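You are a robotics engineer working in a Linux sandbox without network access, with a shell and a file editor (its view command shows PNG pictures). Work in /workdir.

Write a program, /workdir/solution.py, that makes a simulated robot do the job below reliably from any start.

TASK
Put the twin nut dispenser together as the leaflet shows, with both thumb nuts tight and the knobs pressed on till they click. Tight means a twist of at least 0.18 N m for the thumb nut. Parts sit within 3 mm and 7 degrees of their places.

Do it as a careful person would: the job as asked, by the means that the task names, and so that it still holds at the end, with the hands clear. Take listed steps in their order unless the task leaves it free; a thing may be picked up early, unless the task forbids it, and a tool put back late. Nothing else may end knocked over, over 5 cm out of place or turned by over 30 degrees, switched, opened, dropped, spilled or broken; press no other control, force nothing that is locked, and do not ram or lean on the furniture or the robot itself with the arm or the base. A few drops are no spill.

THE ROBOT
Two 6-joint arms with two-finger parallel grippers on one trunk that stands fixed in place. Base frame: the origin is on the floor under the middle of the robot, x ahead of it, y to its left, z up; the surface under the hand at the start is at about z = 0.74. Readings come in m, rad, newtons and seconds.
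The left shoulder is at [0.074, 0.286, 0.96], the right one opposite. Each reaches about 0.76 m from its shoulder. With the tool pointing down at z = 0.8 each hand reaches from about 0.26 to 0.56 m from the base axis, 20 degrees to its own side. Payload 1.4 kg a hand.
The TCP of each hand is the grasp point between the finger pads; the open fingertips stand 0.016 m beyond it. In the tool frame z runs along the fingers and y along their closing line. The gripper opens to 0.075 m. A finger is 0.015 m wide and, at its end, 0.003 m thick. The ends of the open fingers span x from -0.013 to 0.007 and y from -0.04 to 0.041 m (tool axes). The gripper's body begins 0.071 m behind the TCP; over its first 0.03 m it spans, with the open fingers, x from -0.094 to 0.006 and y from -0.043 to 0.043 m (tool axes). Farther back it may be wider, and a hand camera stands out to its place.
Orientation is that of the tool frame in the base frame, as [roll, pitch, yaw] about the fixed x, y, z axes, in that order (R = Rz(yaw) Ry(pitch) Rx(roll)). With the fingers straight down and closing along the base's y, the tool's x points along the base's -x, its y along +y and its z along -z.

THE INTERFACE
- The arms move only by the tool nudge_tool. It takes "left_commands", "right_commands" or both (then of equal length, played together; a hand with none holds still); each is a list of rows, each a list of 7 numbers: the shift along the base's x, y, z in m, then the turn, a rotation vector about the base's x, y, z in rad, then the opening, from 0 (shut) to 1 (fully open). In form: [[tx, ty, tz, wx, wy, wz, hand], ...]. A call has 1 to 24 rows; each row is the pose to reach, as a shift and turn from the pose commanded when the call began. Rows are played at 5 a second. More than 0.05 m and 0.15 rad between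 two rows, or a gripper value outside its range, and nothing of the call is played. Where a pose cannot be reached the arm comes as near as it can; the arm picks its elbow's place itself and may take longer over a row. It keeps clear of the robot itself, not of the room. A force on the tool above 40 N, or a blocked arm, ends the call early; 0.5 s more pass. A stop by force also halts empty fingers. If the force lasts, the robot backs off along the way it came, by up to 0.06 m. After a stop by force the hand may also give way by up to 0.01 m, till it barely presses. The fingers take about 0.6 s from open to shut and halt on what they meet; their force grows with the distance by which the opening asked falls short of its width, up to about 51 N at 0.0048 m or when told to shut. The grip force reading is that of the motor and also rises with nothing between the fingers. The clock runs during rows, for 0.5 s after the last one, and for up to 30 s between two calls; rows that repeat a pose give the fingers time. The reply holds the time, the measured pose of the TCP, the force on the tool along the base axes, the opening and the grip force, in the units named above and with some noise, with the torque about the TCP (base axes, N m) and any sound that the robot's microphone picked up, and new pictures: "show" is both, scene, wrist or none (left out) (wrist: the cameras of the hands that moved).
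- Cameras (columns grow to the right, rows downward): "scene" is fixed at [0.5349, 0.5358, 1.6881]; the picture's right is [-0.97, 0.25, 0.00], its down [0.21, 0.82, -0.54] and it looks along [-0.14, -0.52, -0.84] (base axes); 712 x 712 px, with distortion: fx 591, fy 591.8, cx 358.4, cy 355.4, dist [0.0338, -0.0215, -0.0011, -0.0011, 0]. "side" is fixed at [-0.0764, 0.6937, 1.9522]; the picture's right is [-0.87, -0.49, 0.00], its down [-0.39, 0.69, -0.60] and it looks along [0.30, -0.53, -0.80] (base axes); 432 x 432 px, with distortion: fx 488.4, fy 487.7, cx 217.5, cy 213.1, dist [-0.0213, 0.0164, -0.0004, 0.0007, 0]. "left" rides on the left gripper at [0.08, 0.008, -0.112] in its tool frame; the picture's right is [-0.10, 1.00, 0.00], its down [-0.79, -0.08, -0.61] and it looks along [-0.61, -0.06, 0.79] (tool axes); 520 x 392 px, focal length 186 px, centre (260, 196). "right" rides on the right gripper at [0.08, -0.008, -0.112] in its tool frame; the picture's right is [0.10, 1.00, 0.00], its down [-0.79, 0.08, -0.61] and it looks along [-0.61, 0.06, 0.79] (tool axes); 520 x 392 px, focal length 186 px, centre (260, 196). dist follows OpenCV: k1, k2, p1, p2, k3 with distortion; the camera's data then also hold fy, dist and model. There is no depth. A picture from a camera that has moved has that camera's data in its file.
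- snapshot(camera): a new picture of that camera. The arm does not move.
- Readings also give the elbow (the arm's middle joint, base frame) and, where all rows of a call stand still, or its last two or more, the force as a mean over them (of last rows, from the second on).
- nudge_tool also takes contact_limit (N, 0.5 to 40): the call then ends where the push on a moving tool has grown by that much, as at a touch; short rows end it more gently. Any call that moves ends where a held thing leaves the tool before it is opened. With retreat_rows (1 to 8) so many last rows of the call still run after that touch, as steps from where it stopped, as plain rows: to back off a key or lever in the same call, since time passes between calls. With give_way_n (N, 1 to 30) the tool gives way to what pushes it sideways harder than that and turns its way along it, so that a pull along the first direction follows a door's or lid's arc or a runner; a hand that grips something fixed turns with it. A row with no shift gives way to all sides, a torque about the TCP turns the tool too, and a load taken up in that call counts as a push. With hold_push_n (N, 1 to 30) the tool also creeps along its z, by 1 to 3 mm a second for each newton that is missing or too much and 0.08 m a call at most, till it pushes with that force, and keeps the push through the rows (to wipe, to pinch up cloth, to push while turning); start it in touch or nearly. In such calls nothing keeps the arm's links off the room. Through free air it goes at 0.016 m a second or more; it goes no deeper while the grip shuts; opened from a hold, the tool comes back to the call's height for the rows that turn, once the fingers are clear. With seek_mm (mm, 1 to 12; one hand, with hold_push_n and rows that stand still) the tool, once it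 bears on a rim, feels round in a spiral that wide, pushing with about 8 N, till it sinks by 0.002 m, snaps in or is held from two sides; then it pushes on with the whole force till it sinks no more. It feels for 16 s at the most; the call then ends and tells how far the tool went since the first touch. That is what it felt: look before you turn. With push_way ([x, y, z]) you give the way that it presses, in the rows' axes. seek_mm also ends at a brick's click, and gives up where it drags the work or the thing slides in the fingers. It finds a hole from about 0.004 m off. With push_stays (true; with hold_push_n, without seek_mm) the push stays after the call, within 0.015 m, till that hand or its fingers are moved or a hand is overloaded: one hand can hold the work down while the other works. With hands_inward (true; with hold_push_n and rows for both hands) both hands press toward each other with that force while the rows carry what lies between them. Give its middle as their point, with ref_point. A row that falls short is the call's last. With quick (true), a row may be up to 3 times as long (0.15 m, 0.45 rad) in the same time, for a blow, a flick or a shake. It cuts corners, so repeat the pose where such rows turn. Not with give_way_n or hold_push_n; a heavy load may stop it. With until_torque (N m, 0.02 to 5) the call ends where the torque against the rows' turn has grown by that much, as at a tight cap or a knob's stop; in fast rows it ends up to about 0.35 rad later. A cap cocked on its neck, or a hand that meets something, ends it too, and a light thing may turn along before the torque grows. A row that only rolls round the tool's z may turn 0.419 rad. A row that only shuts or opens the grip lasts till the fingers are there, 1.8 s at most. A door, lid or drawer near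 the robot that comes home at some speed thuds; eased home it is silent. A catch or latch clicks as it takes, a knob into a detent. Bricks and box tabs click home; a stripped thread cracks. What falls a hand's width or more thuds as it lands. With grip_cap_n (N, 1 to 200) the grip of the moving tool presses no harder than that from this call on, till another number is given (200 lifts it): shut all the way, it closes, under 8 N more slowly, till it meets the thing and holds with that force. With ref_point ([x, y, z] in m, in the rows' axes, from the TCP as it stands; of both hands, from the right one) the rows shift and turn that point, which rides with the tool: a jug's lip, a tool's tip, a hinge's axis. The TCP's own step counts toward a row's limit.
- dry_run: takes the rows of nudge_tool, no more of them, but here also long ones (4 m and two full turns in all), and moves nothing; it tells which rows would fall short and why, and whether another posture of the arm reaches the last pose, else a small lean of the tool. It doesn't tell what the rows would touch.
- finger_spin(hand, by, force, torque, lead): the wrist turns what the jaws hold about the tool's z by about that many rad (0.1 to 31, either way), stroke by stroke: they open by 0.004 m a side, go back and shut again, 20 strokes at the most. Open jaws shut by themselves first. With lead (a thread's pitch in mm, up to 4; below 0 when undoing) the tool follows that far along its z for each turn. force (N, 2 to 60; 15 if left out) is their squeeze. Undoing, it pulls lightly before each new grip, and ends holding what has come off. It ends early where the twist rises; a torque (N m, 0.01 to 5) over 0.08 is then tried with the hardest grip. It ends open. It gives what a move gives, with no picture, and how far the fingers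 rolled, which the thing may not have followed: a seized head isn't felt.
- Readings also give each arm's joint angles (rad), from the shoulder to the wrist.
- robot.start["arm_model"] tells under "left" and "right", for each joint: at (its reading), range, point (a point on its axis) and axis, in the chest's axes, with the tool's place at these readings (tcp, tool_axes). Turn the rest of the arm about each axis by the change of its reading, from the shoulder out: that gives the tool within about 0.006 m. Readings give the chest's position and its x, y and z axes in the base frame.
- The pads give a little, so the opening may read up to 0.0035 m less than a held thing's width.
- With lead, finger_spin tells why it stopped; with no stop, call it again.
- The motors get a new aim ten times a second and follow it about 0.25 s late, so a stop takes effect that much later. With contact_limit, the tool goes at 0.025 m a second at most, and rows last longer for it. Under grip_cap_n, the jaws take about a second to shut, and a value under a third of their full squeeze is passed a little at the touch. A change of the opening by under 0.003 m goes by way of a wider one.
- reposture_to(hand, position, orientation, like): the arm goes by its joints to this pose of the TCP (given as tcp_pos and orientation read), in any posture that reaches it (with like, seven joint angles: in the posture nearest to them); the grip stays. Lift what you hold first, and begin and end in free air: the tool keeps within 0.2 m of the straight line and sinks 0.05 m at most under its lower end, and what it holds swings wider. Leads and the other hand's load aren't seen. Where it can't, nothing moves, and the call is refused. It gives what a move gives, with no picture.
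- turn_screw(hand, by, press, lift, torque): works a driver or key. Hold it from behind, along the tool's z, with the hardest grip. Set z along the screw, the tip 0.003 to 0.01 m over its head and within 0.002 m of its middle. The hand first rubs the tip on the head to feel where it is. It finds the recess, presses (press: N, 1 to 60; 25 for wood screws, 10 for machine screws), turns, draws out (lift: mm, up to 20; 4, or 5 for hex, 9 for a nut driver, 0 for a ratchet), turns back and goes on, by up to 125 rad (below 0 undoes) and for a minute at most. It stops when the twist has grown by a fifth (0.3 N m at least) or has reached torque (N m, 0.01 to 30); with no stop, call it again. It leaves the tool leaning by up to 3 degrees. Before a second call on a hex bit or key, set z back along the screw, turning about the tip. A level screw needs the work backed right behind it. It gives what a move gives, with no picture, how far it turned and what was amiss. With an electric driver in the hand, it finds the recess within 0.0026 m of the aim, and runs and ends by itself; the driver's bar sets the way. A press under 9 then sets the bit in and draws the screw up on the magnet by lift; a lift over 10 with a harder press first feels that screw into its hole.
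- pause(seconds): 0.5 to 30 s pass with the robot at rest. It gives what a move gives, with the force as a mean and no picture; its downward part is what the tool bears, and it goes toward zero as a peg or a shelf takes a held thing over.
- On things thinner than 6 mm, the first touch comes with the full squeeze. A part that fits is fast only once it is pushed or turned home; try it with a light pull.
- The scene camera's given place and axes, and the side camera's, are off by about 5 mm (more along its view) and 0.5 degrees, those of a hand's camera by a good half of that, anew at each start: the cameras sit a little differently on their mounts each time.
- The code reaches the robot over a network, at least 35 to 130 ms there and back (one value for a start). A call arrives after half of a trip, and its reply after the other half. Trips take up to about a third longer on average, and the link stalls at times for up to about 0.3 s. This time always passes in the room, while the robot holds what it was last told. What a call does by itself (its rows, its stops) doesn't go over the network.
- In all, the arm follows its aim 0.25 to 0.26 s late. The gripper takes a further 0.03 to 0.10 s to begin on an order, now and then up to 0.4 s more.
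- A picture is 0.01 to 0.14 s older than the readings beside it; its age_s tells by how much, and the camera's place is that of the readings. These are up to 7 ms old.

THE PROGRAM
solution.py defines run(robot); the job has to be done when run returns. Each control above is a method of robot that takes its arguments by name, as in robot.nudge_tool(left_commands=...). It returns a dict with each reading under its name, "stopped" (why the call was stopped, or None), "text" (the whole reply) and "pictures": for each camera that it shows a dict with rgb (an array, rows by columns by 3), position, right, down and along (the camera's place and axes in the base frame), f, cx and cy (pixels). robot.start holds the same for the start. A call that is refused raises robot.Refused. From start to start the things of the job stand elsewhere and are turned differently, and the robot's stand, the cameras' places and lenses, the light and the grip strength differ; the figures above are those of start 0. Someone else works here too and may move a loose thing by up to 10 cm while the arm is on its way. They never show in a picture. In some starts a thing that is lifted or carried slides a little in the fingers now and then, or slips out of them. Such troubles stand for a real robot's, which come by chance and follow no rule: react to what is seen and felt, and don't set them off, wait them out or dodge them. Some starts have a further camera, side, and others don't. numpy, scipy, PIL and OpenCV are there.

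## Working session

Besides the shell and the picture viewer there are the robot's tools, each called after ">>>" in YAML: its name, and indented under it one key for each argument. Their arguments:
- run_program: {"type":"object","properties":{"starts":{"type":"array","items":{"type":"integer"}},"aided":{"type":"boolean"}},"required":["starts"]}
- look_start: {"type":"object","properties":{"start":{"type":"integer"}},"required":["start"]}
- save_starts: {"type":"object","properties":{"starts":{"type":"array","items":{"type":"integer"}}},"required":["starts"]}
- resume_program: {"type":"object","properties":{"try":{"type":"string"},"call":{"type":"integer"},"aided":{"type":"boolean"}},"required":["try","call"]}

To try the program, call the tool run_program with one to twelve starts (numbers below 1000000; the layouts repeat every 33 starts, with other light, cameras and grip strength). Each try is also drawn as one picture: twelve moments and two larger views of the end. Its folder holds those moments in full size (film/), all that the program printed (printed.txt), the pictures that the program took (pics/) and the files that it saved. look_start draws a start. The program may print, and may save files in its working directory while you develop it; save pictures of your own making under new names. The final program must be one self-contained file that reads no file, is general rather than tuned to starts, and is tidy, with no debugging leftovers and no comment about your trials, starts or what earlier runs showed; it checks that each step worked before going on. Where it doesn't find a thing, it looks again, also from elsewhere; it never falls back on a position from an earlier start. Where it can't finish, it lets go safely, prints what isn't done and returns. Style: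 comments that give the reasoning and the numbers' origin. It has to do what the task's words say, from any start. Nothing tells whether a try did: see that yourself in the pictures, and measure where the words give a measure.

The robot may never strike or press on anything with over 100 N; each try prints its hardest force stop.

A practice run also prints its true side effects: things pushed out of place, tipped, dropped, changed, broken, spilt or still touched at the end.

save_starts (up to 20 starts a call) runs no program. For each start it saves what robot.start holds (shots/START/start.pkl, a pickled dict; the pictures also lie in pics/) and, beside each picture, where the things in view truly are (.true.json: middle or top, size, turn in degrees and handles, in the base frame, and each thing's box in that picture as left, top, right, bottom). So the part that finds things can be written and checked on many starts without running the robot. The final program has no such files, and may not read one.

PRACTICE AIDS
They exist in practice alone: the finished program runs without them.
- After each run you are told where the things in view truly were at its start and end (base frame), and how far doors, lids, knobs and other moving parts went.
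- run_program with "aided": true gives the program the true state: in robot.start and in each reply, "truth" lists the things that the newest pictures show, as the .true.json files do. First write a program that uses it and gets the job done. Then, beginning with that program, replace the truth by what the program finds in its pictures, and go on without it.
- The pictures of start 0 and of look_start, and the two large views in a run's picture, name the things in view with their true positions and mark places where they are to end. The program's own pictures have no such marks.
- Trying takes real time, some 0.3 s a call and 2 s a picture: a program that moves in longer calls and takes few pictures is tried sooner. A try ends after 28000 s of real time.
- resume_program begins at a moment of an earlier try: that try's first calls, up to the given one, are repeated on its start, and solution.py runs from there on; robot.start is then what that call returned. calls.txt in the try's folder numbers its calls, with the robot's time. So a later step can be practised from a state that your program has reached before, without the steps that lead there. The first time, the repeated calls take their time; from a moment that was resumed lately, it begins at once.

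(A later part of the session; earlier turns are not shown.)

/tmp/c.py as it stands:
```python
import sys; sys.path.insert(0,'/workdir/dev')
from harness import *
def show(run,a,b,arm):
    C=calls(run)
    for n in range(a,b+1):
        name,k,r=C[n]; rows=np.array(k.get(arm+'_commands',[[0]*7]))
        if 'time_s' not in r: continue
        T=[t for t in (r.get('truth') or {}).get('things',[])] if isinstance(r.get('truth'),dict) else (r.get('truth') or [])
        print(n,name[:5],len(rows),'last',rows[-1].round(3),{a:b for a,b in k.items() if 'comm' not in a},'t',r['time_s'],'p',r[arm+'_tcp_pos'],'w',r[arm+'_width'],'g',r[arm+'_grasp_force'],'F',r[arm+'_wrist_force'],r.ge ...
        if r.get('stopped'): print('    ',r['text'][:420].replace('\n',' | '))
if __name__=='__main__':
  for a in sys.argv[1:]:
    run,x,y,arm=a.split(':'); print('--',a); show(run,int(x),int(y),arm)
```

```bash
cd /workdir && cat dev/mock.py && cat dev/core.py dev/ed.py && for r in runs/033_*; do echo $r; grep -n -i -E "trouble|empty|left the tool|thud" $r/log.txt | cut -c1-170 | head -12; done
```

```text
from ex import *
from t_plan import setup
class Refused(Exception): pass
class Mock:
    Refused=Refused
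    def __init__(s,st):
        s.start=load(st); s.n=0; s.t=0; s.truth={}; s.last=s.start; s.nl=0
    def bind(s,j):
        s.j=j; s.cmd={n:a.told.copy() for n,a in j.world.arms.items()}; s.q={n:a.q.copy() for n,a in j.world.arms.items()}; s.w={n:OPEN for n in s.q}; s.turns=0; s.rng=np.random.default_rng(0); s.worst=(9,)
    def nudge_tool(s,left_commands=None,right_commands=None,show='none',quick=False,grip_cap_n=None):
        r={'stopped':None,'pictures':{},'text':''}; s.n+=1; j=s.j
        for n,rows in(('left',left_commands),('right',right_commands)):
            a=j.world.arms[n]
            if rows:
                R=np.array(rows); assert 1<=len(R)<=24 and np.isfinite(R).all(); D=np.diff(np.vstack([np.zeros(7),R]),axis=0); k=3 if quick else 1
                assert np.linalg.norm(D[:,:3],axis=1).max()<=.05*k and np.linalg.norm(D[:,3:6],axis=1).max()<=.15*k,'row too long'
                s.t+=.2*len(R)+.6; Q=[]
                for row in R:
                    c,spare=angles(a.side,nudged(s.cmd[n],row[:6]))
                    if spare<-1e-4 or (c<LIMITS[:,0]).any() or (c>LIMITS[:,1]).any(): say('  SHORT',s.n,spare,c); j.troubles.append('short %d'%s.n)
                    b=BAND+SCATTER*s.rng.standard_normal(6); s.q[n]=np.where(abs(c-s.q[n])>b,c-np.sign(c-s.q[n])*b,s.q[n]); Q.append(s.q[n])
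                s.cmd[n]=nudged(s.cmd[n],R[-1,:6]); s.w[n]=max(R[-1,6]*OPEN,j.gw if R[-1,6]==0 else 0)
                if a.held and a.held.kind is KNOB and j.seat and j.seat.offset(a.held)[2]<.003: r['heard']='snap'
                s.turns+=norm(R[-1,3:6])*(quick and R[-1,6]==0)
            T=links(a.side,s.q[n])[5]; r[n+'_tcp_pos']=T[:3,3]; r[n+'_orientation']=Rotation.from_matrix(T[:3,:3]).as_euler('xyz'); r[n+'_width']=s.w[n]
            r[n+'_moment']=[0,0,.4*(s.turns>6.3*2*np.pi)]; r[n+'_wrist_force']=[0,0,0]
        r['time_s']=s.t; s.last=r; return r
class M(X):
    gw=0
    def look(s,camera,*w,**k): s.view=None; return {}
    def survey(s): [s.world.view(n,s.robot.start['pictures'][n]) for n in s.world.arms]; s.both([polar(arm,*PARK) for arm in s.world.arms.values()])
    def locate(s,b,needed=True):
        for x in b:
            if x.middle()[2]>.5 and not x.parent: x.trust=1
    def shut(s,arm,body,grip,*a): s.gw=grip.width; super().shut(arm,body,grip,*a)
    def sweep(s,nut): r=super().sweep(nut); s.span=r[3]; return r
    def advance(s,seats):
        for x in seats:
            for b in s.world.of(x.kind):
                if b not in s.world.bodies and b.middle()[2]<.5 and not x.body: b.parent,b.local=x.parent,x.local; x.body=b; return
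        s.guard(Job.advance,s,seats)
    def face_front(s): s.guard(Job.face_front,s)
    def screw(s,seat): s.twists=[]; s.robot.turns=0; s.guard(Job.screw,s,seat)
def brief():
    import re; out=[]
    for l in open('log.txt'):
        m=re.match(r'  pick (.*) (left|right) tilt (-?\d+)',l)
        if m: out.append(m[1].split()[-1][:3]+'.'+m[2][0]+m[3])
        elif 'put down' in l: out[-1]+='>'
        elif 'twirl' in l: out.append('T('+' '.join(l.split()[1:7])+')')
        elif 'set aside' in l: out.append('A')
        elif 'raked' in l: out.append('RAKE'+l.split()[1][0])
        elif ' draw' in l: out.append('D'+l[6:-1].replace(' ',','))
    return ' '.join(out)
World.review=lambda *a:False
if __name__=='__main__':
  for st in map(int,sys.argv[1:]):
    os.makedirs(f'/tmp/m{st}',exist_ok=True); os.chdir(f'/tmp/m{st}'); open('log.txt','w')
    j0=setup(st); r=Mock(st); j=M(r); vars(j).update({k:v for k,v in vars(j0).items() if k!='robot'}); r.bind(j); j.troubles=[]; t0=time.time()
    try: j.assemble(); j.finish(); msg='DONE'
    except Trouble as t: msg='FAILED '+str(t)
    print(st,msg,sum(s.body is not None for s in j.seats),'t %.0f calls %d cpu %.0f'%(r.t,r.n,time.time()-t0),sorted(set(j.troubles))[:5],brief(),flush=True)
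import sys,glob,os; os.environ['OPENBLAS_NUM_THREADS']=os.environ['OMP_NUM_THREADS']='1'; import cv2; cv2.setNumThreads(1); sys.path.insert(0,'/workdir/dev')
for _f in sorted(glob.glob(os.environ.get('SRC','/workdir/src')+'/*.py')): exec(compile(open(_f).read(),_f,'exec'))
from view import grid,up,log
from truth import truth
from mont import load
import pickle,time
np.set_printoptions(precision=3,suppress=True,linewidth=170)
KIND={'dispenser stand':STAND,'bridge plate':PLATE,'catch cup':CUP,'wheel housing':HOUSING,'paddle wheel':WHEEL,'hopper':HOPPER,'red hopper lid':RED_LID,'green hopper lid':GREEN_LID,'red price ticket':RED_TICKET,'green price ticket':GREEN_TICKET,'thumb nut':NUT,'wheel knob':KNOB}
def true_bodies(T):
    out=[]
    for t in T:
        k=KIND[t['name']]; x,y,z=t['centre']; yaw=t['yaw']*DEG
        out.append((k,planar(x,y,TABLE+k.rest+.008*('ticket' in k.name),yaw)@frame(-k.middle*[1,1,0])))
    return out
def draw(view,bodies,k=2,box=None,gam=.6,txt=None,sup={}):
    im=up(view.rgb,k,gam); S=[b.shape() for b in bodies]
    for i,b in enumerate(bodies):
        o=Outline(view,*S[i],S[:i]+S[i+1:],spacing=2)
        c=(255,0,255) if sup.get(b,1)>=Fit.GOOD else (255,0,0)
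        for p in o.pixel: cv2.circle(im,tuple(np.round(((p+.5)*k-.5)*4).astype(int)),3,c,-1,shift=2)
        if b in sup and len(o.pixel): cv2.putText(im,'%.2f'%sup[b],tuple((o.pixel.min(0)*k).astype(int)),0,.45,(0,0,255),1)
    if box is not None: im=im[max(0,int(box[1]*k)):int(box[3]*k),max(0,int(box[0]*k)):int(box[2]*k)]
    im=im.copy()
    if txt is not None: cv2.putText(im,str(txt),(5,22),0,.7,(255,255,0),2)
    return im
import sys
def sub(f,*pairs):
    p='/workdir/'+(f if '/' in f else __import__('glob').glob('/workdir/src/%s*'%f)[0][9:]); s=open(p).read()
    for a,b in zip(pairs[::2],pairs[1::2]):
        assert s.count(a)==1,(f,s.count(a),a[:70]); s=s.replace(a,b)
    open(p,'w').write(s)
def cut(f,a,b,new):
    """replace from the line starting a up to (not including) b"""
    p='/workdir/'+(f if '/' in f else __import__('glob').glob('/workdir/src/%s*'%f)[0][9:]); s=open(p).read()
    assert s.count(a)==1,(f,s.count(a),a); i=s.index(a); j=s.index(b,i+len(a)) if b else len(s)
    open(p,'w').write(s[:i]+new+s[j:])
runs/033_start138
29:  TROUBLE 31 something has been moved
runs/033_start143
38:  STOP 48 stopped in row 10 (left hand): the held thing left the tool; the commanded pose is now the measured one
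39:  TROUBLE 49 stopped in row 10 (left hand): the held thing left the tool; the commanded pose is now the measured one
64:  TROUBLE 82 the fingers missed the bridge plate
68:  TROUBLE 87 the fingers missed the bridge plate
73:  TROUBLE 93 the fingers missed the bridge plate
77:  TROUBLE 96 something has been moved
132:  TROUBLE 243 stopped in row 4 (right hand): the force on the tool passed its limit at 40 N (the readings are from after the stop); the commanded pose is now the meas
198:  TROUBLE 379 the paddle wheel lies otherwise than it seemed
344:  TROUBLE 634 the knob does not go in
416:  TROUBLE 728 the fingers do not get round the hopper
runs/033_start148
60:  TROUBLE 78 the fingers do not get round the thumb nut
66:  TROUBLE 86 the fingers do not get round the thumb nut
72:  TROUBLE 94 the fingers do not get round the thumb nut
78:  TROUBLE 102 the fingers do not get round the thumb nut
223:  TROUBLE 383 the fingers do not get round the knob
232:  STOP 391 stopped in row 22 (right hand): the held thing left the tool; the commanded pose is now the measured one
233:  TROUBLE 392 stopped in row 22 (right hand): the held thing left the tool; the commanded pose is now the measured one
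327:  TROUBLE 530 the green lid does not go in
runs/033_start150
75:  TROUBLE 77 something has been moved
84:  STOP 84 stopped in row 10 (right hand): the held thing left the tool; the commanded pose is now the measured one
85:  TROUBLE 85 stopped in row 10 (right hand): the held thing left the tool; the commanded pose is now the measured one
138:  TROUBLE 177 no grip takes the thumb nut to its place
142:  TROUBLE 177 no grip takes the thumb nut to its place
146:  TROUBLE 177 no grip takes the thumb nut to its place
150:  TROUBLE 177 no grip takes the thumb nut to its place
154:  TROUBLE 177 no grip takes the thumb nut to its place
158:  TROUBLE 177 no grip takes the thumb nut to its place
162:  TROUBLE 177 no grip takes the thumb nut to its place
166:  TROUBLE 177 no grip takes the thumb nut to its place
170:  TROUBLE 177 no grip takes the thumb nut to its place
runs/033_start153
22:  TROUBLE 27 something has been moved
28:  TROUBLE 39 the fingers missed the cup
32:  TROUBLE 44 the fingers missed the cup
36:  TROUBLE 49 the fingers missed the cup
40:  TROUBLE 54 the fingers missed the cup
45:  TROUBLE 60 the fingers missed the cup
50:  TROUBLE 66 the fingers missed the cup
55:  TROUBLE 72 the fingers missed the cup
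59:  TROUBLE 77 the fingers missed the cup
67:  STOP 84 stopped in row 24 (left hand): the held thing left the tool; the commanded pose is now the measured one
68:  HEARD 84 thud, thud
69:  TROUBLE 85 stopped in row 24 (left hand): the held thing left the tool; the commanded pose is now the measured one
runs/033_start154
47:  STOP 60 stopped in row 10 (right hand): the held thing left the tool; the commanded pose is now the measured one
48:  TROUBLE 61 stopped in row 10 (right hand): the held thing left the tool; the commanded pose is now the measured one
56:  TROUBLE 69 the fingers missed the bridge plate
61:  TROUBLE 75 the fingers missed the bridge plate
66:  TROUBLE 81 the fingers missed the bridge plate
70:  TROUBLE 86 the fingers missed the bridge plate
74:  TROUBLE 91 the fingers missed the bridge plate
79:  TROUBLE 97 the fingers missed the bridge plate
84:  TROUBLE 104 the fingers missed the bridge plate
89:  TROUBLE 113 the fingers missed the bridge plate
94:  TROUBLE 121 the fingers missed the bridge plate
runs/033_start155
59:  TROUBLE 67 something has been moved
98:  STOP 196 stopped in row 7 (right hand): the held thing left the tool; the commanded pose is now the measured one
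99:  TROUBLE 197 stopped in row 7 (right hand): the held thing left the tool; the commanded pose is now the measured one
runs/033_start157
runs/033_start159
85:  STOP 209 stopped in row 7 (left hand): the held thing left the tool; the commanded pose is now the measured one
86:  TROUBLE 210 stopped in row 7 (left hand): the held thing left the tool; the commanded pose is now the measured one
runs/033_start160
37:  STOP 54 stopped in row 5 (left hand): the held thing left the tool; the commanded pose is now the measured one
38:  TROUBLE 55 stopped in row 5 (left hand): the held thing left the tool; the commanded pose is now the measured one
108:  STOP 260 stopped in row 5 (left hand): the held thing left the tool; the commanded pose is now the measured one
109:  HEARD 260 thud
110:  TROUBLE 261 stopped in row 5 (left hand): the held thing left the tool; the commanded pose is now the measured one
114:  TROUBLE 273 no grip takes the housing to its place
116:  TROUBLE 273 no grip takes the housing to its place
118:  TROUBLE 273 no grip takes the housing to its place
120:  TROUBLE 273 no grip takes the housing to its place
122:  TROUBLE 273 no grip takes the housing to its place
124:  TROUBLE 273 no grip takes the housing to its place
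126:  TROUBLE 273 no grip takes the housing to its place
runs/033_start163
runs/033_start164
64:  TROUBLE 104 stopped in row 4 (left hand): the force on the tool passed its limit at 40 N (the readings are from after the stop); the commanded pose is now the measur
112:  TROUBLE 233 no grip takes the housing to its place
114:  TROUBLE 233 no grip takes the housing to its place
116:  TROUBLE 233 no grip takes the housing to its place
118:  TROUBLE 233 no grip takes the housing to its place
120:  TROUBLE 233 no grip takes the housing to its place
122:  TROUBLE 233 no grip takes the housing to its place
124:  TROUBLE 233 no grip takes the housing to its place
126:  TROUBLE 233 no grip takes the housing to its place
128:  TROUBLE 233 no grip takes the housing to its place
130:  TROUBLE 233 no grip takes the housing to its place
```

```bash
cd /workdir && sed -n 1,75p runs/033_start153/log.txt | cut -c1-200; python3 /tmp/c.py 033_153:80:85:left 033_160:257:261:left | cut -c1-330; sed -n 100,116p runs/033_start160/log.txt | cut -c1-200
```

```text
    4 left LOST ['cup']
  inspect [0.515 -0.096 0.797] 0.55
survey stan:97 leaf:96 plat:72 lid:99 lid:99 hous:97 hous:97 whee:90 whee:89 hopp:82 hopp:86 rack:84 cup:97 cup:0 knob:100 knob:99 nut:99 nut:99 table [ 0.255  0.855 -1.1    0.55 ]
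== cup call 9 t 35.8 cpu 17
  inspect [0.350 -0.157 0.761] 0.55
  pick cup right tilt 18 w 54.0 at [0.345 -0.256 0.761] trust 0.95
    14 look cup 0.79  e-t(abs) [3.1 -9.7 -0.1]
    17 look cup 0.95  e-t [0.9 0.8 0.5] tilt 1
    width 51.9 in hand [-1.5 0.8 -0.2 -0.6 -0.4 0.4]
    18 look cup 0.91 stand 0.90 off [-1.3 0.4 26.7 -1.0 -0.3 0.5] e-t [-0.9 0.8 -0.5] tilt 1
    20 steer 1 from 5.2 [-1.3 2.6 12.6 0.5 -0.0 0.7]
    21 look cup 0.95 stand 0.87 off [-1.0 2.7 12.5 0.4 -0.2 0.4] e-t [-0.1 0.6 -0.7] tilt 1
    22 steer 1 from 1.8 [-0.1 2.7 11.2 0.2 -0.6 1.3]
    23 enter True [-0.1 -1.4 2.0 -0.8 -0.6 1.5]
    24 look cup 0.94 stand 0.84 off [0.3 -0.8 -1.1 -0.6 0.0 0.4] e-t [-0.8 0.9 -1.3] tilt 0
    sink True
    leave
    26 look cup 1.00 off [-0.4 -1.4 -1.2 -1.1 -0.2 0.0] e-t [-1.5 0.3 -1.4] tilt 0
== cup call 26 t 68.4 cpu 25
  pick cup right tilt 24 w 54.0 at [0.349 -0.157 0.761] trust 0.23
    27 look cup 0.26  
  TROUBLE 27 something has been moved
== cup call 27 t 72.8 cpu 27
  inspect [0.349 -0.155 0.761] 0.55
  pick cup left tilt 48 w 54.0 at [0.678 0.171 0.761] trust 0.60
    35 look cup -1.00  
    38 steer 2 from 3.1 [-0.9 -1.8 -1.0 -1.1 0.5 0.4]
  TROUBLE 39 the fingers missed the cup
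== cup call 41 t 108.4 cpu 34
  pick cup left tilt 42 w 54.0 at [0.676 0.170 0.761] trust 0.60
    42 look cup -1.00  
  TROUBLE 44 the fingers missed the cup
== cup call 46 t 120.9 cpu 35
  pick cup left tilt 54 w 54.0 at [0.677 0.170 0.761] trust 0.60
    47 look cup -1.00  
  TROUBLE 49 the fingers missed the cup
== cup call 51 t 132.2 cpu 36
  pick cup left tilt 60 w 54.0 at [0.678 0.171 0.761] trust 0.60
    52 look cup -1.00  
  TROUBLE 54 the fingers missed the cup
== cup call 56 t 143.2 cpu 37
  pick cup left tilt 48 w 54.0 at [0.675 0.169 0.761] trust 0.60
    57 look cup -1.00  
    59 steer 1 from 2.6 [1.6 0.8 0.1 -0.2 -0.1 -0.2]
  TROUBLE 60 the fingers missed the cup
== cup call 62 t 156.4 cpu 39
  pick cup left tilt 42 w 54.0 at [0.674 0.168 0.761] trust 0.60
    63 look cup -1.00  
    65 steer 1 from 2.8 [-0.1 -0.4 0.1 0.5 -0.5 -0.1]
  TROUBLE 66 the fingers missed the cup
== cup call 68 t 169.7 cpu 40
  pick cup left tilt 54 w 54.0 at [0.675 0.168 0.761] trust 0.60
    69 look cup -1.00  
    71 steer 1 from 5.2 [-0.2 -1.3 1.2 0.1 -0.6 0.2]
  TROUBLE 72 the fingers missed the cup
== cup call 74 t 182.1 cpu 41
  pick cup left tilt 60 w 54.0 at [0.679 0.170 0.761] trust 0.60
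    75 look cup -1.00  
  TROUBLE 77 the fingers missed the cup
== cup call 79 t 192.6 cpu 42
  set aside hopper
  pick hopper left tilt 30 w 2.5 at [0.612 0.326 0.794] trust 0.81
    80 look hopper 0.68  e-t(abs) [3.5 -6.2 0.2]
    83 look hopper 0.74  e-t [-2.7 -2.2 0.3] tilt 1
    width 2.7 in hand [-1.3 0.5 -1.4 0.0 0.1 0.3]
  put down [0.346 -0.195 0.740]
  STOP 84 stopped in row 24 (left hand): the held thing left the tool; the commanded pose is now the measured one
  HEARD 84 thud, thud
  TROUBLE 85 stopped in row 24 (left hand): the held thing left the tool; the commanded pose is now the measured one
FAILED stopped in row 24 (left hand): the held thing left the tool; the commanded pose is now the measured one
    88 regain
  end dispenser stand [0.0 -11.6 55.0] yaw 0 tilt 0
  end bridge plate [-57.8 -171.6 5.0] yaw -6 tilt 0
  end catch cup [-249.6 -160.3 21.0] yaw 128 tilt 0
  end wheel housing [-519.7 69.5 31.0] yaw -177 tilt 0
-- 033_153:80:85:left
80 nudge 21 last [-0.072  0.174  0.046  0.126  0.61   1.411  0.353] {'show': 'wrist'} t 199.1 p [0.5823, 0.3633, 0.8827] w 0.0273 g 0.0 F [-3.2, -0.4, -0.2] None
81 nudge 5 last [-0.004  0.    -0.047  0.018  0.002 -0.018  0.353] {'show': 'none'} t 200.8 p [0.5809, 0.3644, 0.8436] w 0.0273 g 0.1 F [0.0, 0.5, 1.3] None
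82 nudge 1 last [0. 0. 0. 0. 0. 0. 0.] {'show': 'none', 'grip_cap_n': np.float64(25.0)} t 202.6 p [0.5814, 0.365, 0.8416] w 0.0027 g 29.1 F [-0.2, -0.5, 1.8] None
83 nudge 5 last [ 0.007 -0.002  0.067 -0.011 -0.059  0.002  0.   ] {'show': 'wrist'} t 204.2 p [0.5779, 0.3644, 0.8741] w 0.0027 g 29.3 F [-0.5, -0.2, -3.1] None
84 nudge 24 last [-0.221 -0.531  0.025 -0.058 -0.083 -1.157  0.   ] {'show': 'none'} t 210.8 p [0.3639, -0.1615, 0.9685] w 0.0 g 43.3 F [2.1, -2.9, 1.0] thud, thud
     time_s: 210.8 | left_tcp_pos: [0.3639, -0.1615, 0.9685] | left_orientation: [-2.973, 0.696, 2.731] | left_wrist_force: [2.1, -2.9, 1.0] | left_moment: [0.02, 0.0, -0.03] | left_width: 0.0 | left_grasp_force: 43.3 | left_joint angles: [1.021, 0.648, 0.0, 1.126, 0.686, 1.798, 0.469] | left_elbow: [0.1541, 0.1472, 1.1711] | ri
85 pause 1 last [0 0 0 0 0 0 0] {'seconds': 0.5} t 211.9 p [0.364, -0.1618, 0.978] w 0.0 g 43.0 F [1.3, -2.1, 0.8] None
-- 033_160:257:261:left
257 nudge 18 last [-0.162  0.355 -0.094  0.198  0.488  1.464  1.   ] {'show': 'wrist'} t 589.6 p [0.3422, 0.3366, 0.8448] w 0.0746 g 0.1 F [1.0, 0.0, 0.7] None
258 nudge 5 last [ 0.001 -0.004 -0.043  0.014 -0.008 -0.05   1.   ] {'show': 'none'} t 591.6 p [0.3438, 0.3363, 0.8032] w 0.0746 g 0.1 F [-0.1, 0.9, 1.5] None
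259 nudge 1 last [0. 0. 0. 0. 0. 0. 0.] {'show': 'none', 'grip_cap_n': np.float64(25.0)} t 593.2 p [0.3454, 0.3369, 0.8028] w 0.0576 g 22.3 F [-1.7, 0.8, 2.1] None
260 nudge 5 last [ 0.013  0.003  0.056 -0.01  -0.06   0.017  0.   ] {'show': 'wrist'} t 595.5 p [0.3494, 0.3383, 0.8448] w 0.0329 g 0.0 F [-0.2, -0.3, -0.4] thud
     time_s: 595.5 | left_tcp_pos: [0.3494, 0.3383, 0.8448] | left_orientation: [3.136, 0.272, -2.761] | left_wrist_force: [-0.2, -0.3, -0.4] | left_moment: [-0.01, -0.01, -0.01] | left_width: 0.0329 | left_grasp_force: 0.0 | left_joint angles: [-0.126, 0.14, 0.0, 2.229, 0.511, 1.644, 0.246] | left_elbow: [0.1159, 0.307, 1.2211]
261 pause 1 last [0 0 0 0 0 0 0] {'seconds': 0.5} t 596.6 p [0.3494, 0.3382, 0.8448] w 0.0118 g 0.1 F [-0.3, 0.9, 0.6] None
  sweep left 36 135.0
    188 look nut 1.00  e-t [-0.2 0.3 -0.1] tilt 0
    256 look stand -1.00  e-t(abs) [1.9 2.5 1.8]
    twists 0.08 | 0.06 | 0.08 | 0.06 | 0.06 | 0.10 | 0.05 | 0.05 | 0.04 | 0.07 | 0.05 | 0.06 | 0.06 | 0.05 | 0.06 0.06 0.05 0.04 | 0.05 0.10 0.07 0.08 | 0.08 0.06 0.03 0.09 | 0.16 0.12 0.61
    nut [118.0 0.4 98.0] e-t [-0.4 0.1 -0.0] tilt 0
== housing call 256 t 584.5 cpu 45
  pick housing left tilt 12 w 58.0 at [0.347 0.336 0.771] trust 1.00
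    257 look housing 1.00  e-t(abs) [0.6 2.9 0.5]
  STOP 260 stopped in row 5 (left hand): the held thing left the tool; the commanded pose is now the measured one
  HEARD 260 thud
  TROUBLE 261 stopped in row 5 (left hand): the held thing left the tool; the commanded pose is now the measured one
    264 regain
== housing call 264 t 601.5 cpu 47
  inspect [0.351 0.338 0.772] 0.55
  TROUBLE 273 no grip takes the housing to its place
== housing call 273 t 628.7 cpu 61
  TROUBLE 273 no grip takes the housing to its place
```

```bash
cd /workdir && cat src/30_vision.py
```

```text
# ------------------------------------------------------------------ pictures

class View:
    """One picture, freed of lens distortion, with the camera's pose T (x right, y down, z along)."""

    def __init__(self, picture):
        rgb = np.ascontiguousarray(picture["rgb"])
        self.f, self.c = float(picture["f"]), np.array([picture["cx"], picture["cy"]], float) - 0.5
        if "dist" in picture:
            K = np.array([[self.f, 0, self.c[0]], [0, self.f, self.c[1]], [0, 0, 1]])
            given = K.copy()
            given[1, 1] = picture["fy"]
            maps = cv2.initUndistortRectifyMap(given, np.array(picture["dist"], float), None, K,
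                                               rgb.shape[1::-1], cv2.CV_32FC1)
            rgb = cv2.remap(rgb, *maps, cv2.INTER_CUBIC, borderMode=cv2.BORDER_REPLICATE)
        self.rgb = rgb
        self.size = np.array(rgb.shape[1::-1])
        u, _, vt = np.linalg.svd(np.array([picture["right"], picture["down"], picture["along"]]).T)
        self.T = frame(picture["position"], u @ vt)
        # The power lifts the weak edges of the black parts.
        self.tone = cv2.GaussianBlur(255 * (rgb.astype(np.float32) / 255) ** 0.8, (0, 0), 0.6)
        self.camera, self.blockers, self.looks, self.distances, self.near = None, [], {}, None, {}

    def pixels(self, local):
        return local[..., :2] / np.maximum(local[..., 2:], 1e-4) * self.f + self.c

    def project(self, points):
        return self.pixels(apply(inverse(self.T), points))

    def rays(self, pixels):
        return np.c_[(pixels - self.c) / self.f, np.ones(len(pixels))]

    def at_height(self, pixels, z):
        way = self.rays(np.atleast_2d(pixels)) @ self.T[:3, :3].T
        return self.T[:3, 3] + way * ((z - self.T[2, 3]) / np.minimum(way[:, 2], -1e-3))[:, None]

    def inside(self, pixels, margin=2):
        return np.all((pixels > margin) & (pixels < self.size - 1 - margin), axis=-1)

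    def wood_colour(self):
        """The table's colour in this picture, or None if too little of it shows."""
        grid = np.mgrid[0:self.size[0]:4, 0:self.size[1]:4].reshape(2, -1).T
        x, y, _ = self.at_height(grid, TABLE).T
        colours = self.rgb[grid[:, 1], grid[:, 0]].astype(float)
        r, g, b = colours.T
        wood = (x > 0.25) & (x < 0.7) & (abs(y) < 0.8) & (r > 1.16 * b) & (r > 0.97 * g) & (r < 1.25 * g) & (b > 55)
        return np.median(colours[wood], 0) if wood.sum() > 500 else None

    def table(self):
        """The table's extent (x0, x1, y0, y1), as far as this picture shows it."""
        x, y = np.mgrid[0.1:1.1:0.005, -1.1:1.1:0.005]
        pixels = self.project(np.stack([x, y, np.full_like(x, TABLE)], -1))
        wood = cv2.morphologyEx(np.uint8((read(self.looks[WOOD], pixels) > 0.5) & self.inside(pixels)),
                                cv2.MORPH_OPEN, np.ones((7, 7))) > 0
        x, y = x[wood.sum(1) > 12, 0], y[0, wood.sum(0) > 12]
        return np.array([x[0], x[-1], y[0], y[-1]])

    def classify(self, wood):
        """How much each pixel looks like each material. Measuring against the table's colour takes out
        the light and the camera's cast; grey things then lie at a = -0.12, b = 0.22."""
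        colour = cv2.GaussianBlur(self.rgb.astype(np.float32), (0, 0), 0.7) + 8
        r, g, b = np.log(colour / (wood + 8).astype(np.float32)).transpose(2, 0, 1)
        a, b, light = r - g, b - g, (r + g + b) / 3
        looks = {RED: ramp(a, 0.15, 0.4) * ramp(b + 0.3 * a, -0.1, 0.1),
                 ORANGE: ramp(a, 0.12, 0.3) * ramp(b + 0.3 * a, 0, -0.2),
                 GREEN: ramp(a, -0.2, -0.45) * ramp(b, 0.2, 0.05), BLUE: ramp(a, -0.2, -0.35) * ramp(b, 0.32, 0.48),
                 YELLOW: ramp(abs(a + 0.03), 0.25, 0.12) * ramp(b, -0.2, -0.45)}
        plain = 1 - np.minimum(sum(looks.values()), 1)
        grey = ramp(b - a, 0.08, 0.22)
        looks[BLACK] = plain * ramp(light + 0.5 * (1 - grey), -0.2, -0.65)
        looks[WHITE] = looks[METAL] = looks[CLEAR] = plain * grey * ramp(light, -1.1, -0.7)
        looks[WOOD] = plain * (1 - grey) * ramp(light, -1.4, -1.0)
        self.looks = looks

    def nearness(self, sigma):
        """For eight directions, how near each pixel is to an edge that runs that way,
        less what the clutter around it would give by chance."""
        if self.distances is None:
            smooth = cv2.GaussianBlur(self.tone, (0, 0), 0.6)
            grey = smooth.mean(2, keepdims=True)
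            channels = np.concatenate([grey, 1.4 * (smooth - grey)], axis=2)
            gx, gy = (cv2.Sobel(channels, cv2.CV_32F, *order) for order in ((1, 0), (0, 1)))
            xx, yy, xy = (np.einsum("ijk,ijk->ij", u, v) for u, v in ((gx, gx), (gy, gy), (gx, gy)))
            angle, size = 0.5 * np.arctan2(2 * xy, xx - yy), np.sqrt(xx + yy)
            edges = cv2.Canny((size * np.cos(angle)).astype(np.int16), (size * np.sin(angle)).astype(np.int16),
                              30, 50, L2gradient=True) > 0
            self.distances = []
            for k in range(8):
                free = np.ones(edges.shape, np.uint8)
                free[edges] = abs(wrap(angle[edges] - k * np.pi / 8, np.pi)) > 0.3
                self.distances.append(np.minimum(cv2.distanceTransform(free, cv2.DIST_L2, 3) * 8, 255).astype(np.uint8))
        if sigma not in self.near:
            table = np.exp(-0.5 * (np.arange(256) / 8 / sigma) ** 2).astype(np.float32)
            maps = [cv2.LUT(d, table) for d in self.distances]
            self.near[sigma] = np.array([m - 0.7 * cv2.blur(m, (31, 31)) for m in maps])
        return self.near[sigma]


def read(image, pixels):
    """Bilinear lookup at pixels of shape (rows, columns, 2)."""
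    return cv2.remap(image, pixels.astype(np.float32), None, cv2.INTER_LINEAR, borderMode=cv2.BORDER_REPLICATE)


def cast(view, shapes, pixels, through=CLEAR):
    """Depth, normal and material of the nearest surface behind each pixel, and which shape it is."""
    rays = view.rays(pixels).astype(np.float32)
    near = np.zeros(len(rays), np.float32)
    normals, stuff, owner = np.zeros((len(rays), 3)), np.full(len(rays), NOTHING), np.full(len(rays), -1)
    to_camera = inverse(view.T)
    for index, (mesh, T) in enumerate(shapes):
        T = to_camera @ T
        points = apply(T, mesh.points)
        chosen = np.arange(len(rays))
        if points[:, 2].min() > 0.005:
            spots = view.pixels(points)
            chosen = np.flatnonzero(np.all((pixels >= spots.min(0)) & (pixels <= spots.max(0)), axis=1))
        if not len(chosen) or points[:, 2].max() < 0.005:
            continue
        a, b, c = points[mesh.faces].transpose(1, 0, 2)
        spans = np.cross(b, c), np.cross(c, a), np.cross(a, b)
        volume = np.einsum("ij,ij->i", a, spans[0])
        front = np.flatnonzero((volume < -1e-15) & (mesh.stuff != through))
        if not len(front):
            continue
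        # A ray's weights on a triangle's corners are all positive where it hits; they sum to 1 / depth.
        w = [rays[chosen] @ (span[front] / volume[front, None]).T.astype(np.float32) for span in spans]
        nearness = (w[0] + w[1] + w[2]) * (np.minimum(np.minimum(w[0], w[1]), w[2]) > -1e-4)
        face = nearness.argmax(1)
        nearness = nearness[np.arange(len(face)), face]
        nearer = nearness > near[chosen]
        chosen, face = chosen[nearer], front[face[nearer]]
        near[chosen], owner[chosen] = nearness[nearer], index
        normals[chosen], stuff[chosen] = mesh.normals[face] @ T[:3, :3].T, mesh.stuff[face]
    return 1 / np.maximum(near, 0.01), normals, stuff, owner


class Outline:
    """Points along the edges of one shape that a view should show, past the other shapes."""

    def __init__(self, view, mesh, pose, others=(), spacing=2.5):
        T = inverse(view.T) @ pose
        points = apply(T, mesh.points)
        a, b = points[mesh.edges[:, 0]], points[mesh.edges[:, 1]]
        facing = np.einsum("ikj,ij->ik", mesh.normals[mesh.edges[:, 2:]] @ T[:3, :3].T, a) < 0
        clear = mesh.stuff[mesh.edges[:, 2]] == CLEAR
        shown = (facing[:, 0] != facing[:, 1]) | (mesh.sharp & (facing[:, 0] | clear))
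        shown = np.flatnonzero(shown & (np.minimum(a[:, 2], b[:, 2]) > 0.004))
        length = np.minimum(np.linalg.norm(view.pixels(a[shown]) - view.pixels(b[shown]), axis=1), 600)
        count = np.maximum(np.round(length / spacing), length > 0.8).astype(int)
        edge = np.repeat(shown, count)
        t = (np.arange(len(edge)) - np.repeat(np.cumsum(count) - count, count) + 0.5) / np.repeat(count, count)
        t = t * a[edge, 2] / (t * a[edge, 2] + (1 - t) * b[edge, 2])
        start, end = mesh.points[mesh.edges[edge, 0]], mesh.points[mesh.edges[edge, 1]]
        self.own = start + t[:, None] * (end - start)
        self.way = (end - start) / np.linalg.norm(end - start, axis=1, keepdims=True)
        self.length, self.clear = np.repeat(length / np.maximum(count, 1), count), clear[edge]
        self.update(view, pose)
        self.keep(view.inside(self.pixel))
        # Look just beside each point: the edge shows if nothing is in front and its two sides differ.
        beside = np.vstack([self.pixel - 0.4 * self.normal, self.pixel + 0.4 * self.normal])
        depth, normal, stuff, owner = cast(view, [(mesh, pose), *others, *view.blockers], beside)
        depth, normal, owner = depth.reshape(2, -1), normal.reshape(2, -1, 3), owner.reshape(2, -1)
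        self.sides = stuff.reshape(2, -1).T
        z = self.local[:, 2]
        slack = 0.3 * MM + 2.0 * z / view.f
        # The shape's own surface, where it is seen at a grazing angle, may be much nearer than its edge.
        free = (depth.max(0) > z - slack) & np.all(((depth > z - 2.5 * slack) | (owner == 0)) & (self.sides.T != VAGUE), axis=0)
        hit = view.rays(beside).reshape(2, -1, 3) * depth[..., None]
        differ = (((normal[0] * normal[1]).sum(1) < 0.93) | (abs(((hit[0] - hit[1]) * normal[0]).sum(1)) > MM)
                  | (self.sides[:, 0] != self.sides[:, 1]) | self.clear)
        # On the shape's rim: +1 where the normal points out of it, -1 where it points in.
        self.outward = (owner[0] == 0).astype(float) - (owner[1] == 0)
        self.plain = (self.sides[:, 0] != self.sides[:, 1]) | self.clear
        self.crease = abs(depth[0] - depth[1]) < 2 * slack
        self.keep(free & differ)
        if len(self.length) > 8:
            self.keep(~self.shadowed())

    def shadowed(self):
        """The creases that run so close beside an edge in depth that they would be drawn onto it."""
        others = KDTree(self.pixel).query(self.pixel, 8)[1]
        way = self.pixel[others] - self.pixel[:, None]
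        across = abs((way * self.normal[:, None]).sum(2))
        beside = (across > 0.5) & (across < 3.2) & ((way ** 2).sum(2) - across ** 2 < 2.5)
        parallel = abs((self.normal[others] * self.normal[:, None]).sum(2)) > 0.9
        return self.crease & (beside & parallel & ~self.crease[others]).any(1)

    def keep(self, chosen):
        for name, value in vars(self).items():
            setattr(self, name, value[chosen])

    def update(self, view, pose):
        self.world = apply(pose, self.own)
        self.local = apply(inverse(view.T), self.world)
        self.pixel = view.pixels(self.local)
        way = self.way @ pose[:3, :3].T @ view.T[:3, :3]
        tangent = way[:, :2] * self.local[:, 2:] - self.local[:, :2] * way[:, 2:]
        self.normal = tangent[:, ::-1] * [-1, 1] / (np.linalg.norm(tangent, axis=1, keepdims=True) + 1e-12)

    def gradient(self, view, pivot):
        """How far each point moves along its normal, in pixels, for a rigid step about the pivot."""
        x, z = self.local[:, :2], self.local[:, 2:]
        G = np.c_[self.normal, -(self.normal * x).sum(1, keepdims=True) / z] * view.f / z @ view.T[:3, :3].T
        return np.c_[G, np.cross(self.world - pivot, G)]

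    def match(self, view, sigma):
        """How far along its normal each point's edge is in the picture, and the belief in that."""
        reach = np.ceil(2.5 * sigma)
        s = np.arange(-reach - 2, reach + 2.01, 0.5)
        line = self.pixel[:, None] + s[:, None] * self.normal[:, None]
        along = (self.normal[:, ::-1] * [-1, 1])[:, None]
        colour = sum(read(view.tone, line + k * along) for k in (-1, 0, 1)) / 3
        step = colour[:, 4:-2] - colour[:, 2:-4]
        grey = step.mean(2, keepdims=True)
        strength = np.sqrt(grey[..., 0] ** 2 + 2 * ((step - grey) ** 2).sum(2))
        left, mid, right = strength[:, :-2], strength[:, 1:-1], strength[:, 2:]
        place = s[4:-4] + 0.25 * np.clip((right - left) / np.maximum(2 * mid - left - right, 1e-6), -1, 1)
        quality = (mid > left) * (mid >= right) * mid ** 2 / (mid ** 2 + 7.0 ** 2) * (1 + np.minimum(mid, 60) / 60) / 2
        # The colours beside a step should be those of the model, and black is darker than what lies beside it.
        for stuff in set(self.sides.ravel()) - {NOTHING}:
            look = read(view.looks[stuff], line)
            for side, beside in enumerate((look[:, 1:-7], look[:, 7:-1])):
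                quality *= np.where(self.sides[:, side, None] == stuff, 0.3 + 0.7 * ramp(beside, 0, 0.6), 1)
        lighter = np.diff((self.sides != BLACK).astype(int), axis=1)
        quality *= np.where(lighter * grey[:, 1:-1, 0] < -0.3 * mid, 0.1, 1)
        weight = quality * np.exp(-0.5 * (place / sigma) ** 2)
        total = weight.sum(1)
        return (weight * place).sum(1) / (total + 1e-9), total / (total + 0.08)

    def support(self, view):
        """The share of the outline that the picture shows."""
        shift, belief = self.match(view, 1.0)
        return np.average(ramp(belief, 0.2, 0.7) * (abs(shift) < 1.2), weights=self.length * self.plain)

    def rate(self, view, steps, pivot, sigma):
        """How well the points sit on the picture's edges after each rigid step about the pivot."""
        pick = slice(None, None, 1 + len(self.length) // 120)
        to_camera = view.T[:3, :3].T
        turns = (to_camera @ Rotation.from_rotvec(steps[:, 3:]).as_matrix()).astype(np.float32)
        local = (self.world[pick] - pivot).astype(np.float32) @ turns.transpose(0, 2, 1)
        local += ((pivot + steps[:, :3] - view.T[:3, 3]) @ to_camera.T)[:, None]
        pixel = np.clip(np.rint(view.pixels(local)), 0, view.size - 1).astype(int)
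        direction = np.rint(np.arctan2(self.normal[pick, 1], self.normal[pick, 0]) / (np.pi / 8)).astype(int) % 8
        weight = (self.length * np.where(self.clear, 0.5, np.where(self.plain, 1, 0.4)))[pick] * pick.step
        return view.nearness(sigma)[direction, pixel[..., 1], pixel[..., 0]] @ weight


def anneal(score, covariance, sigmas, count=360):
    """Particle search, coarse to fine, for the step that scores best among those that the covariance allows."""
    values, vectors = np.linalg.eigh(covariance)
    root = vectors * np.sqrt(np.maximum(values, 0))
    random = np.random.default_rng(0)
    z = random.standard_normal((3 * count, len(root)))
    z[0] = 0
    stride = 0.5
    for sigma in np.repeat(sigmas, 2):
        value = score(z @ root.T, sigma) - 1.5 * (z ** 2).sum(1)
        best = z[np.argsort(-value)[:count // 12]]
        z = np.repeat(best, 12, axis=0)
        z = np.vstack([best, z + stride * random.standard_normal(z.shape) * random.random((len(z), 1))])
        stride *= 0.75
    return best[0] @ root.T


class Fit:
    """Brings the belief into line with one picture. Afterwards, support[body] is the share of
    the body's outline that the picture shows, for those bodies of which a length (pixels) should be in view."""

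    GOOD = 0.5

    def __init__(self, belief, view, bodies, others):
        self.belief, self.view, self.camera = belief, view, view.camera
        self.bodies, self.everything = bodies, [*bodies, *others]
        self.change, self.P = np.zeros(Belief.SIZE), belief.P
        self.trace()
        self.search()
        self.refine((2, 1.4))
        self.trace()
        self.support = {body: outline.support(view) for body, outline in self.outlines.items()}
        self.length = {body: outline.length[outline.plain].sum() for body, outline in self.outlines.items()}
        for body in [b for b in self.outlines if self.support[b] < self.GOOD]:
            del self.outlines[body]
        self.refine((1.2, 1))
        belief.P = self.P

    def trace(self):
        self.view.T = self.camera.pose()
        shapes = {body: body.shape() for body in self.everything}
        self.outlines = {}
        for body in self.bodies:
            outline = Outline(self.view, *shapes[body], [shape for b, shape in shapes.items() if b is not body])
            if outline.length[outline.plain].sum() > 25:
                self.outlines[body] = outline

    def relative(self, body, pivot):
        """The body's motion against the camera, about the pivot."""
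        return adjoint(frame(-pivot)) @ (body.motion() - self.camera.motion())

    def blur(self, body, P):
        """The doubt about where the body's outline is in the picture, in pixels."""
        G = self.outlines[body].gradient(self.view, np.zeros(3)) @ self.relative(body, np.zeros(3))
        return np.sqrt(((G @ P) * G).sum(1).mean())

    def search(self):
        """Where the doubt is too wide for the edges to be followed, searches: first for the camera
        (with all that it does not carry), then for each body that is still in doubt."""
        view, found = self.view, {}
        apart = [b for b in self.outlines if b.root() is not self.camera.root()]
        if apart and min(self.blur(b, self.P) for b in apart) > 1.5:
            pivot = view.T[:3, 3]
            spreads = [J @ self.P @ J.T for J in (self.relative(b, pivot) for b in apart)]
            step = anneal(lambda s, sigma: sum(self.outlines[b].rate(view, s, pivot, sigma) for b in apart),
                          min(spreads, key=np.trace), (6, 4, 2.5))
            for body in apart:
                shift = self.outlines[body].gradient(view, pivot) @ step
                found[body] = self.evidence(body, shift, np.ones(len(shift)), 3.0)
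            self.solve(found.values())
            self.trace()
        for body in sorted(self.outlines, key=lambda b: -self.outlines[b].length.sum()):
            blur = self.blur(body, self.P)
            if blur > 1.5:
                outline, pivot = self.outlines[body], body.middle()
                J = self.relative(body, pivot)
                step = anneal(lambda s, sigma: outline.rate(view, s, pivot, sigma), J @ self.P @ J.T,
                              (6, 4, 2.5, 1.5) if blur > 4 else (2.5, 1.5), 180)
                shift = outline.gradient(view, pivot) @ step
                found[body] = self.evidence(body, shift, np.ones(len(shift)), 1.5)
                self.solve(found.values())

    def evidence(self, body, shift, weight, slack):
        """What shifts of the body's outline say about the errors, as an information matrix and vector.

        Neighbouring points err together, so a floor is set under the doubt: slack pixels for the
        whole outline, and as much for its swelling, which blur and sharpening bring about."""
        outline, pivot = self.outlines[body], body.middle()
        G = np.c_[outline.gradient(self.view, pivot), outline.outward]
        weight = weight * outline.length / 2
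        H, g = G.T @ (G * weight[:, None]), G.T @ (weight * shift)
        H[6, 6] += 1 / (1.5 * slack) ** 2
        H, g = H[:6, :6] - np.outer(H[:6, 6], H[6, :6]) / H[6, 6], g[:6] - H[:6, 6] * g[6] / H[6, 6]
        pixel = slack * norm(pivot - self.view.T[:3, 3]) / self.view.f + 0.1 * MM
        # A held part looks the same in every picture, so what its size says of its distance must not add up.
        sight = np.r_[pivot - self.view.T[:3, 3], 0, 0, 0] * (0.05 if body.root() is self.camera.root() else 0.01)
        floor = np.diag(np.repeat([pixel, pixel / body.kind.radius], 3) ** 2) + np.outer(sight, sight)
        damp = np.linalg.inv(np.eye(6) + H @ floor)
        J = self.relative(body, pivot)
        information = J.T @ damp @ H @ J
        return information, J.T @ damp @ g + information @ self.change

    def solve(self, evidence):
        self.P = self.belief.narrowed(sum((H for H, _ in evidence), np.zeros_like(self.P)))
        change = self.P @ sum((g for _, g in evidence), np.zeros(Belief.SIZE))
        self.belief.correct(change - self.change)
        self.change = change
        self.view.T = self.camera.pose()
        for body, outline in self.outlines.items():
            outline.update(self.view, body.pose())

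    def refine(self, sigmas):
        for sigma in sigmas:
            self.solve([self.evidence(body, *outline.match(self.view, sigma), 0.2)
                        for body, outline in self.outlines.items()])
```

```bash
cd /workdir && grep -l "left the tool\|fingers are empty" runs/*/log.txt | while read f; do echo "== $f"; grep -n -B7 "STOP.*left the tool" $f | grep -E "pick|STOP|sweep|put down|width" | cut -c1-130; done 2>/dev/null | head -120; ls runs/033_start160 | grep -v "^v\|^ck"; cat runs/033_start160/printed.txt | cut -c1-400
```

```text
== runs/023_start2/log.txt
113:  STOP 180 stopped in row 13 (left hand): the held thing left the tool; the commanded pose is now the measured one
116-  sweep left 24 135.0
119:  STOP 190 stopped in row 13 (left hand): the held thing left the tool; the commanded pose is now the measured one
122-  sweep left 24 135.0
125:  STOP 200 stopped in row 13 (left hand): the held thing left the tool; the commanded pose is now the measured one
128-  sweep left 24 135.0
131:  STOP 210 stopped in row 10 (left hand): the held thing left the tool; the commanded pose is now the measured one
141-  sweep left 24 135.0
145:  STOP 234 stopped in row 10 (left hand): the held thing left the tool; the commanded pose is now the measured one
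== runs/023_start24/log.txt
127:  STOP 199 stopped in row 14 (left hand): the held thing left the tool; the commanded pose is now the measured one
130-  sweep left 12 210.0
133:  STOP 209 stopped in row 8 (left hand): the held thing left the tool; the commanded pose is now the measured one
136-  sweep left 12 195.0
139:  STOP 216 stopped in row 11 (left hand): the held thing left the tool; the commanded pose is now the measured one
142-  sweep left 12 195.0
145:  STOP 223 stopped in row 10 (left hand): the held thing left the tool; the commanded pose is now the measured one
148-  sweep left 12 195.0
151:  STOP 230 stopped in row 11 (left hand): the held thing left the tool; the commanded pose is now the measured one
154-  sweep left 12 195.0
157:  STOP 237 stopped in row 9 (left hand): the held thing left the tool; the commanded pose is now the measured one
== runs/023_start9/log.txt
79:  STOP 128 stopped in row 15 (right hand): the held thing left the tool; the commanded pose is now the measured one
82-  sweep right 6 210.0
85:  STOP 138 stopped in row 9 (right hand): the held thing left the tool; the commanded pose is now the measured one
88-  sweep right 6 210.0
95:  STOP 155 stopped in row 18 (right hand): the held thing left the tool; the commanded pose is now the measured one
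98-  sweep right 6 210.0
101:  STOP 165 stopped in row 12 (right hand): the held thing left the tool; the commanded pose is now the measured one
104-  sweep right 6 210.0
107:  STOP 172 stopped in row 16 (right hand): the held thing left the tool; the commanded pose is now the measured one
110-  sweep right 6 210.0
115:  STOP 187 stopped in row 12 (right hand): the held thing left the tool; the commanded pose is now the measured one
== runs/025_start17/log.txt
46-  STOP 26 stopped in row 2 (left hand): the arm was blocked; the commanded pose is now the measured one
48-  put down [0.526 -0.565 0.740]
49:  STOP 27 stopped in row 4 (left hand): the held thing left the tool; the commanded pose is now the measured one
== runs/025_start25/log.txt
51:  STOP 27 stopped in row 4 (left hand): the held thing left the tool; the commanded pose is now the measured one
== runs/026_start4/log.txt
106-  pick housing left tilt 30 w 58.0 at [0.394 0.298 0.771] trust 0.98
110-    width 57.5 in hand [3.3 -0.7 -0.2 0.7 0.8 -0.3]
111:  STOP 312 stopped in row 8 (left hand): the held thing left the tool; the commanded pose is now the measured one
== runs/027_start20/log.txt
226-  pick hopper right tilt 48 w 55.3 at [0.474 -0.237 0.794] trust 0.87
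229-    width 54.9 in hand [1.4 2.2 0.1 -1.6 0.4 -0.3]
230:  STOP 356 stopped in row 10 (right hand): the held thing left the tool; the commanded pose is now the measured one
== runs/027_start29/log.txt
86-  sweep left 0 210.0
88:  STOP 177 stopped in row 7 (left hand): the held thing left the tool; the commanded pose is now the measured one
== runs/027_start30/log.txt
136:  STOP 332 stopped in row 4 (left hand): the held thing left the tool; the commanded pose is now the measured one
== runs/027_start7/log.txt
67-  sweep right 0 210.0
69:  STOP 169 stopped in row 5 (right hand): the held thing left the tool; the commanded pose is now the measured one
75-  sweep right 0 210.0
77:  STOP 188 stopped in row 7 (right hand): the held thing left the tool; the commanded pose is now the measured one
== runs/031_start20/log.txt
2-  pick hopper right tilt 18 w 55.3 at [0.491 -0.289 0.783] trust 0.82
6-    width 54.7 in hand [1.7 -1.4 1.8 0.9 0.9 0.4]
7-  put down [0.276 -0.025 0.740]
8:  STOP 392 stopped in row 8 (right hand): the held thing left the tool; the commanded pose is now the measured one
== runs/033_start143/log.txt
34-  pick bridge plate left tilt 24 w 62.4 at [0.357 0.010 0.745] trust 0.96
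37-    width 62.3 in hand [1.0 0.1 0.8 -0.1 0.3 0.1]
38:  STOP 48 stopped in row 10 (left hand): the held thing left the tool; the commanded pose is now the measured one
== runs/033_start148/log.txt
226-  pick knob right tilt 24 w 28.5 at [0.588 -0.230 0.749] trust 0.97
230-    width 27.9 in hand [3.3 0.2 -1.5 -0.3 3.0 0.3]
231-  put down [0.355 0.000 0.740]
232:  STOP 391 stopped in row 22 (right hand): the held thing left the tool; the commanded pose is now the measured one
== runs/033_start150/log.txt
79-  pick bridge plate right tilt 18 w 62.4 at [0.364 -0.586 0.745] trust 0.74
83-    width 62.4 in hand [1.0 0.0 1.9 -0.1 0.3 -0.3]
84:  STOP 84 stopped in row 10 (right hand): the held thing left the tool; the commanded pose is now the measured one
== runs/033_start153/log.txt
62-  pick hopper left tilt 30 w 2.5 at [0.612 0.326 0.794] trust 0.81
65-    width 2.7 in hand [-1.3 0.5 -1.4 0.0 0.1 0.3]
66-  put down [0.346 -0.195 0.740]
67:  STOP 84 stopped in row 24 (left hand): the held thing left the tool; the commanded pose is now the measured one
== runs/033_start154/log.txt
43-  pick bridge plate right tilt 36 w 62.4 at [0.437 0.021 0.745] trust 0.89
46-    width 62.2 in hand [1.4 -0.1 1.9 0.1 0.1 -0.4]
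47:  STOP 60 stopped in row 10 (right hand): the held thing left the tool; the commanded pose is now the measured one
== runs/033_start155/log.txt
96-  sweep right 0 210.0
98:  STOP 196 stopped in row 7 (right hand): the held thing left the tool; the commanded pose is now the measured one
== runs/033_start159/log.txt
83-  sweep left 12 210.0
85:  STOP 209 stopped in row 7 (left hand): the held thing left the tool; the commanded pose is now the measured one
== runs/033_start160/log.txt
34-  pick bridge plate left tilt 18 w 62.4 at [0.340 0.057 0.745] trust 0.78
37:  STOP 54 stopped in row 5 (left hand): the held thing left the tool; the commanded pose is now the measured one
106-  pick housing left tilt 12 w 58.0 at [0.347 0.336 0.771] trust 1.00
108:  STOP 260 stopped in row 5 (left hand): the held thing left the tool; the commanded pose is now the measured one
calls.pkl
calls.txt
film
film.png
log.txt
looks.pkl
pics
printed.txt
solution.py
FAILED no grip takes the housing to its place | placed 5 | t 646 wall 1368 cpu 69 MB 296 | ['55 stopped in row 5 (left hand): the held thing left the tool; ', '261 stopped in row 5 (left hand): the held thing left the tool; ', '273 no grip takes the housing to its place', '273 no grip takes the housing to its place', '273 no grip takes the housing to its place', '273 no grip takes the housing to i
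```

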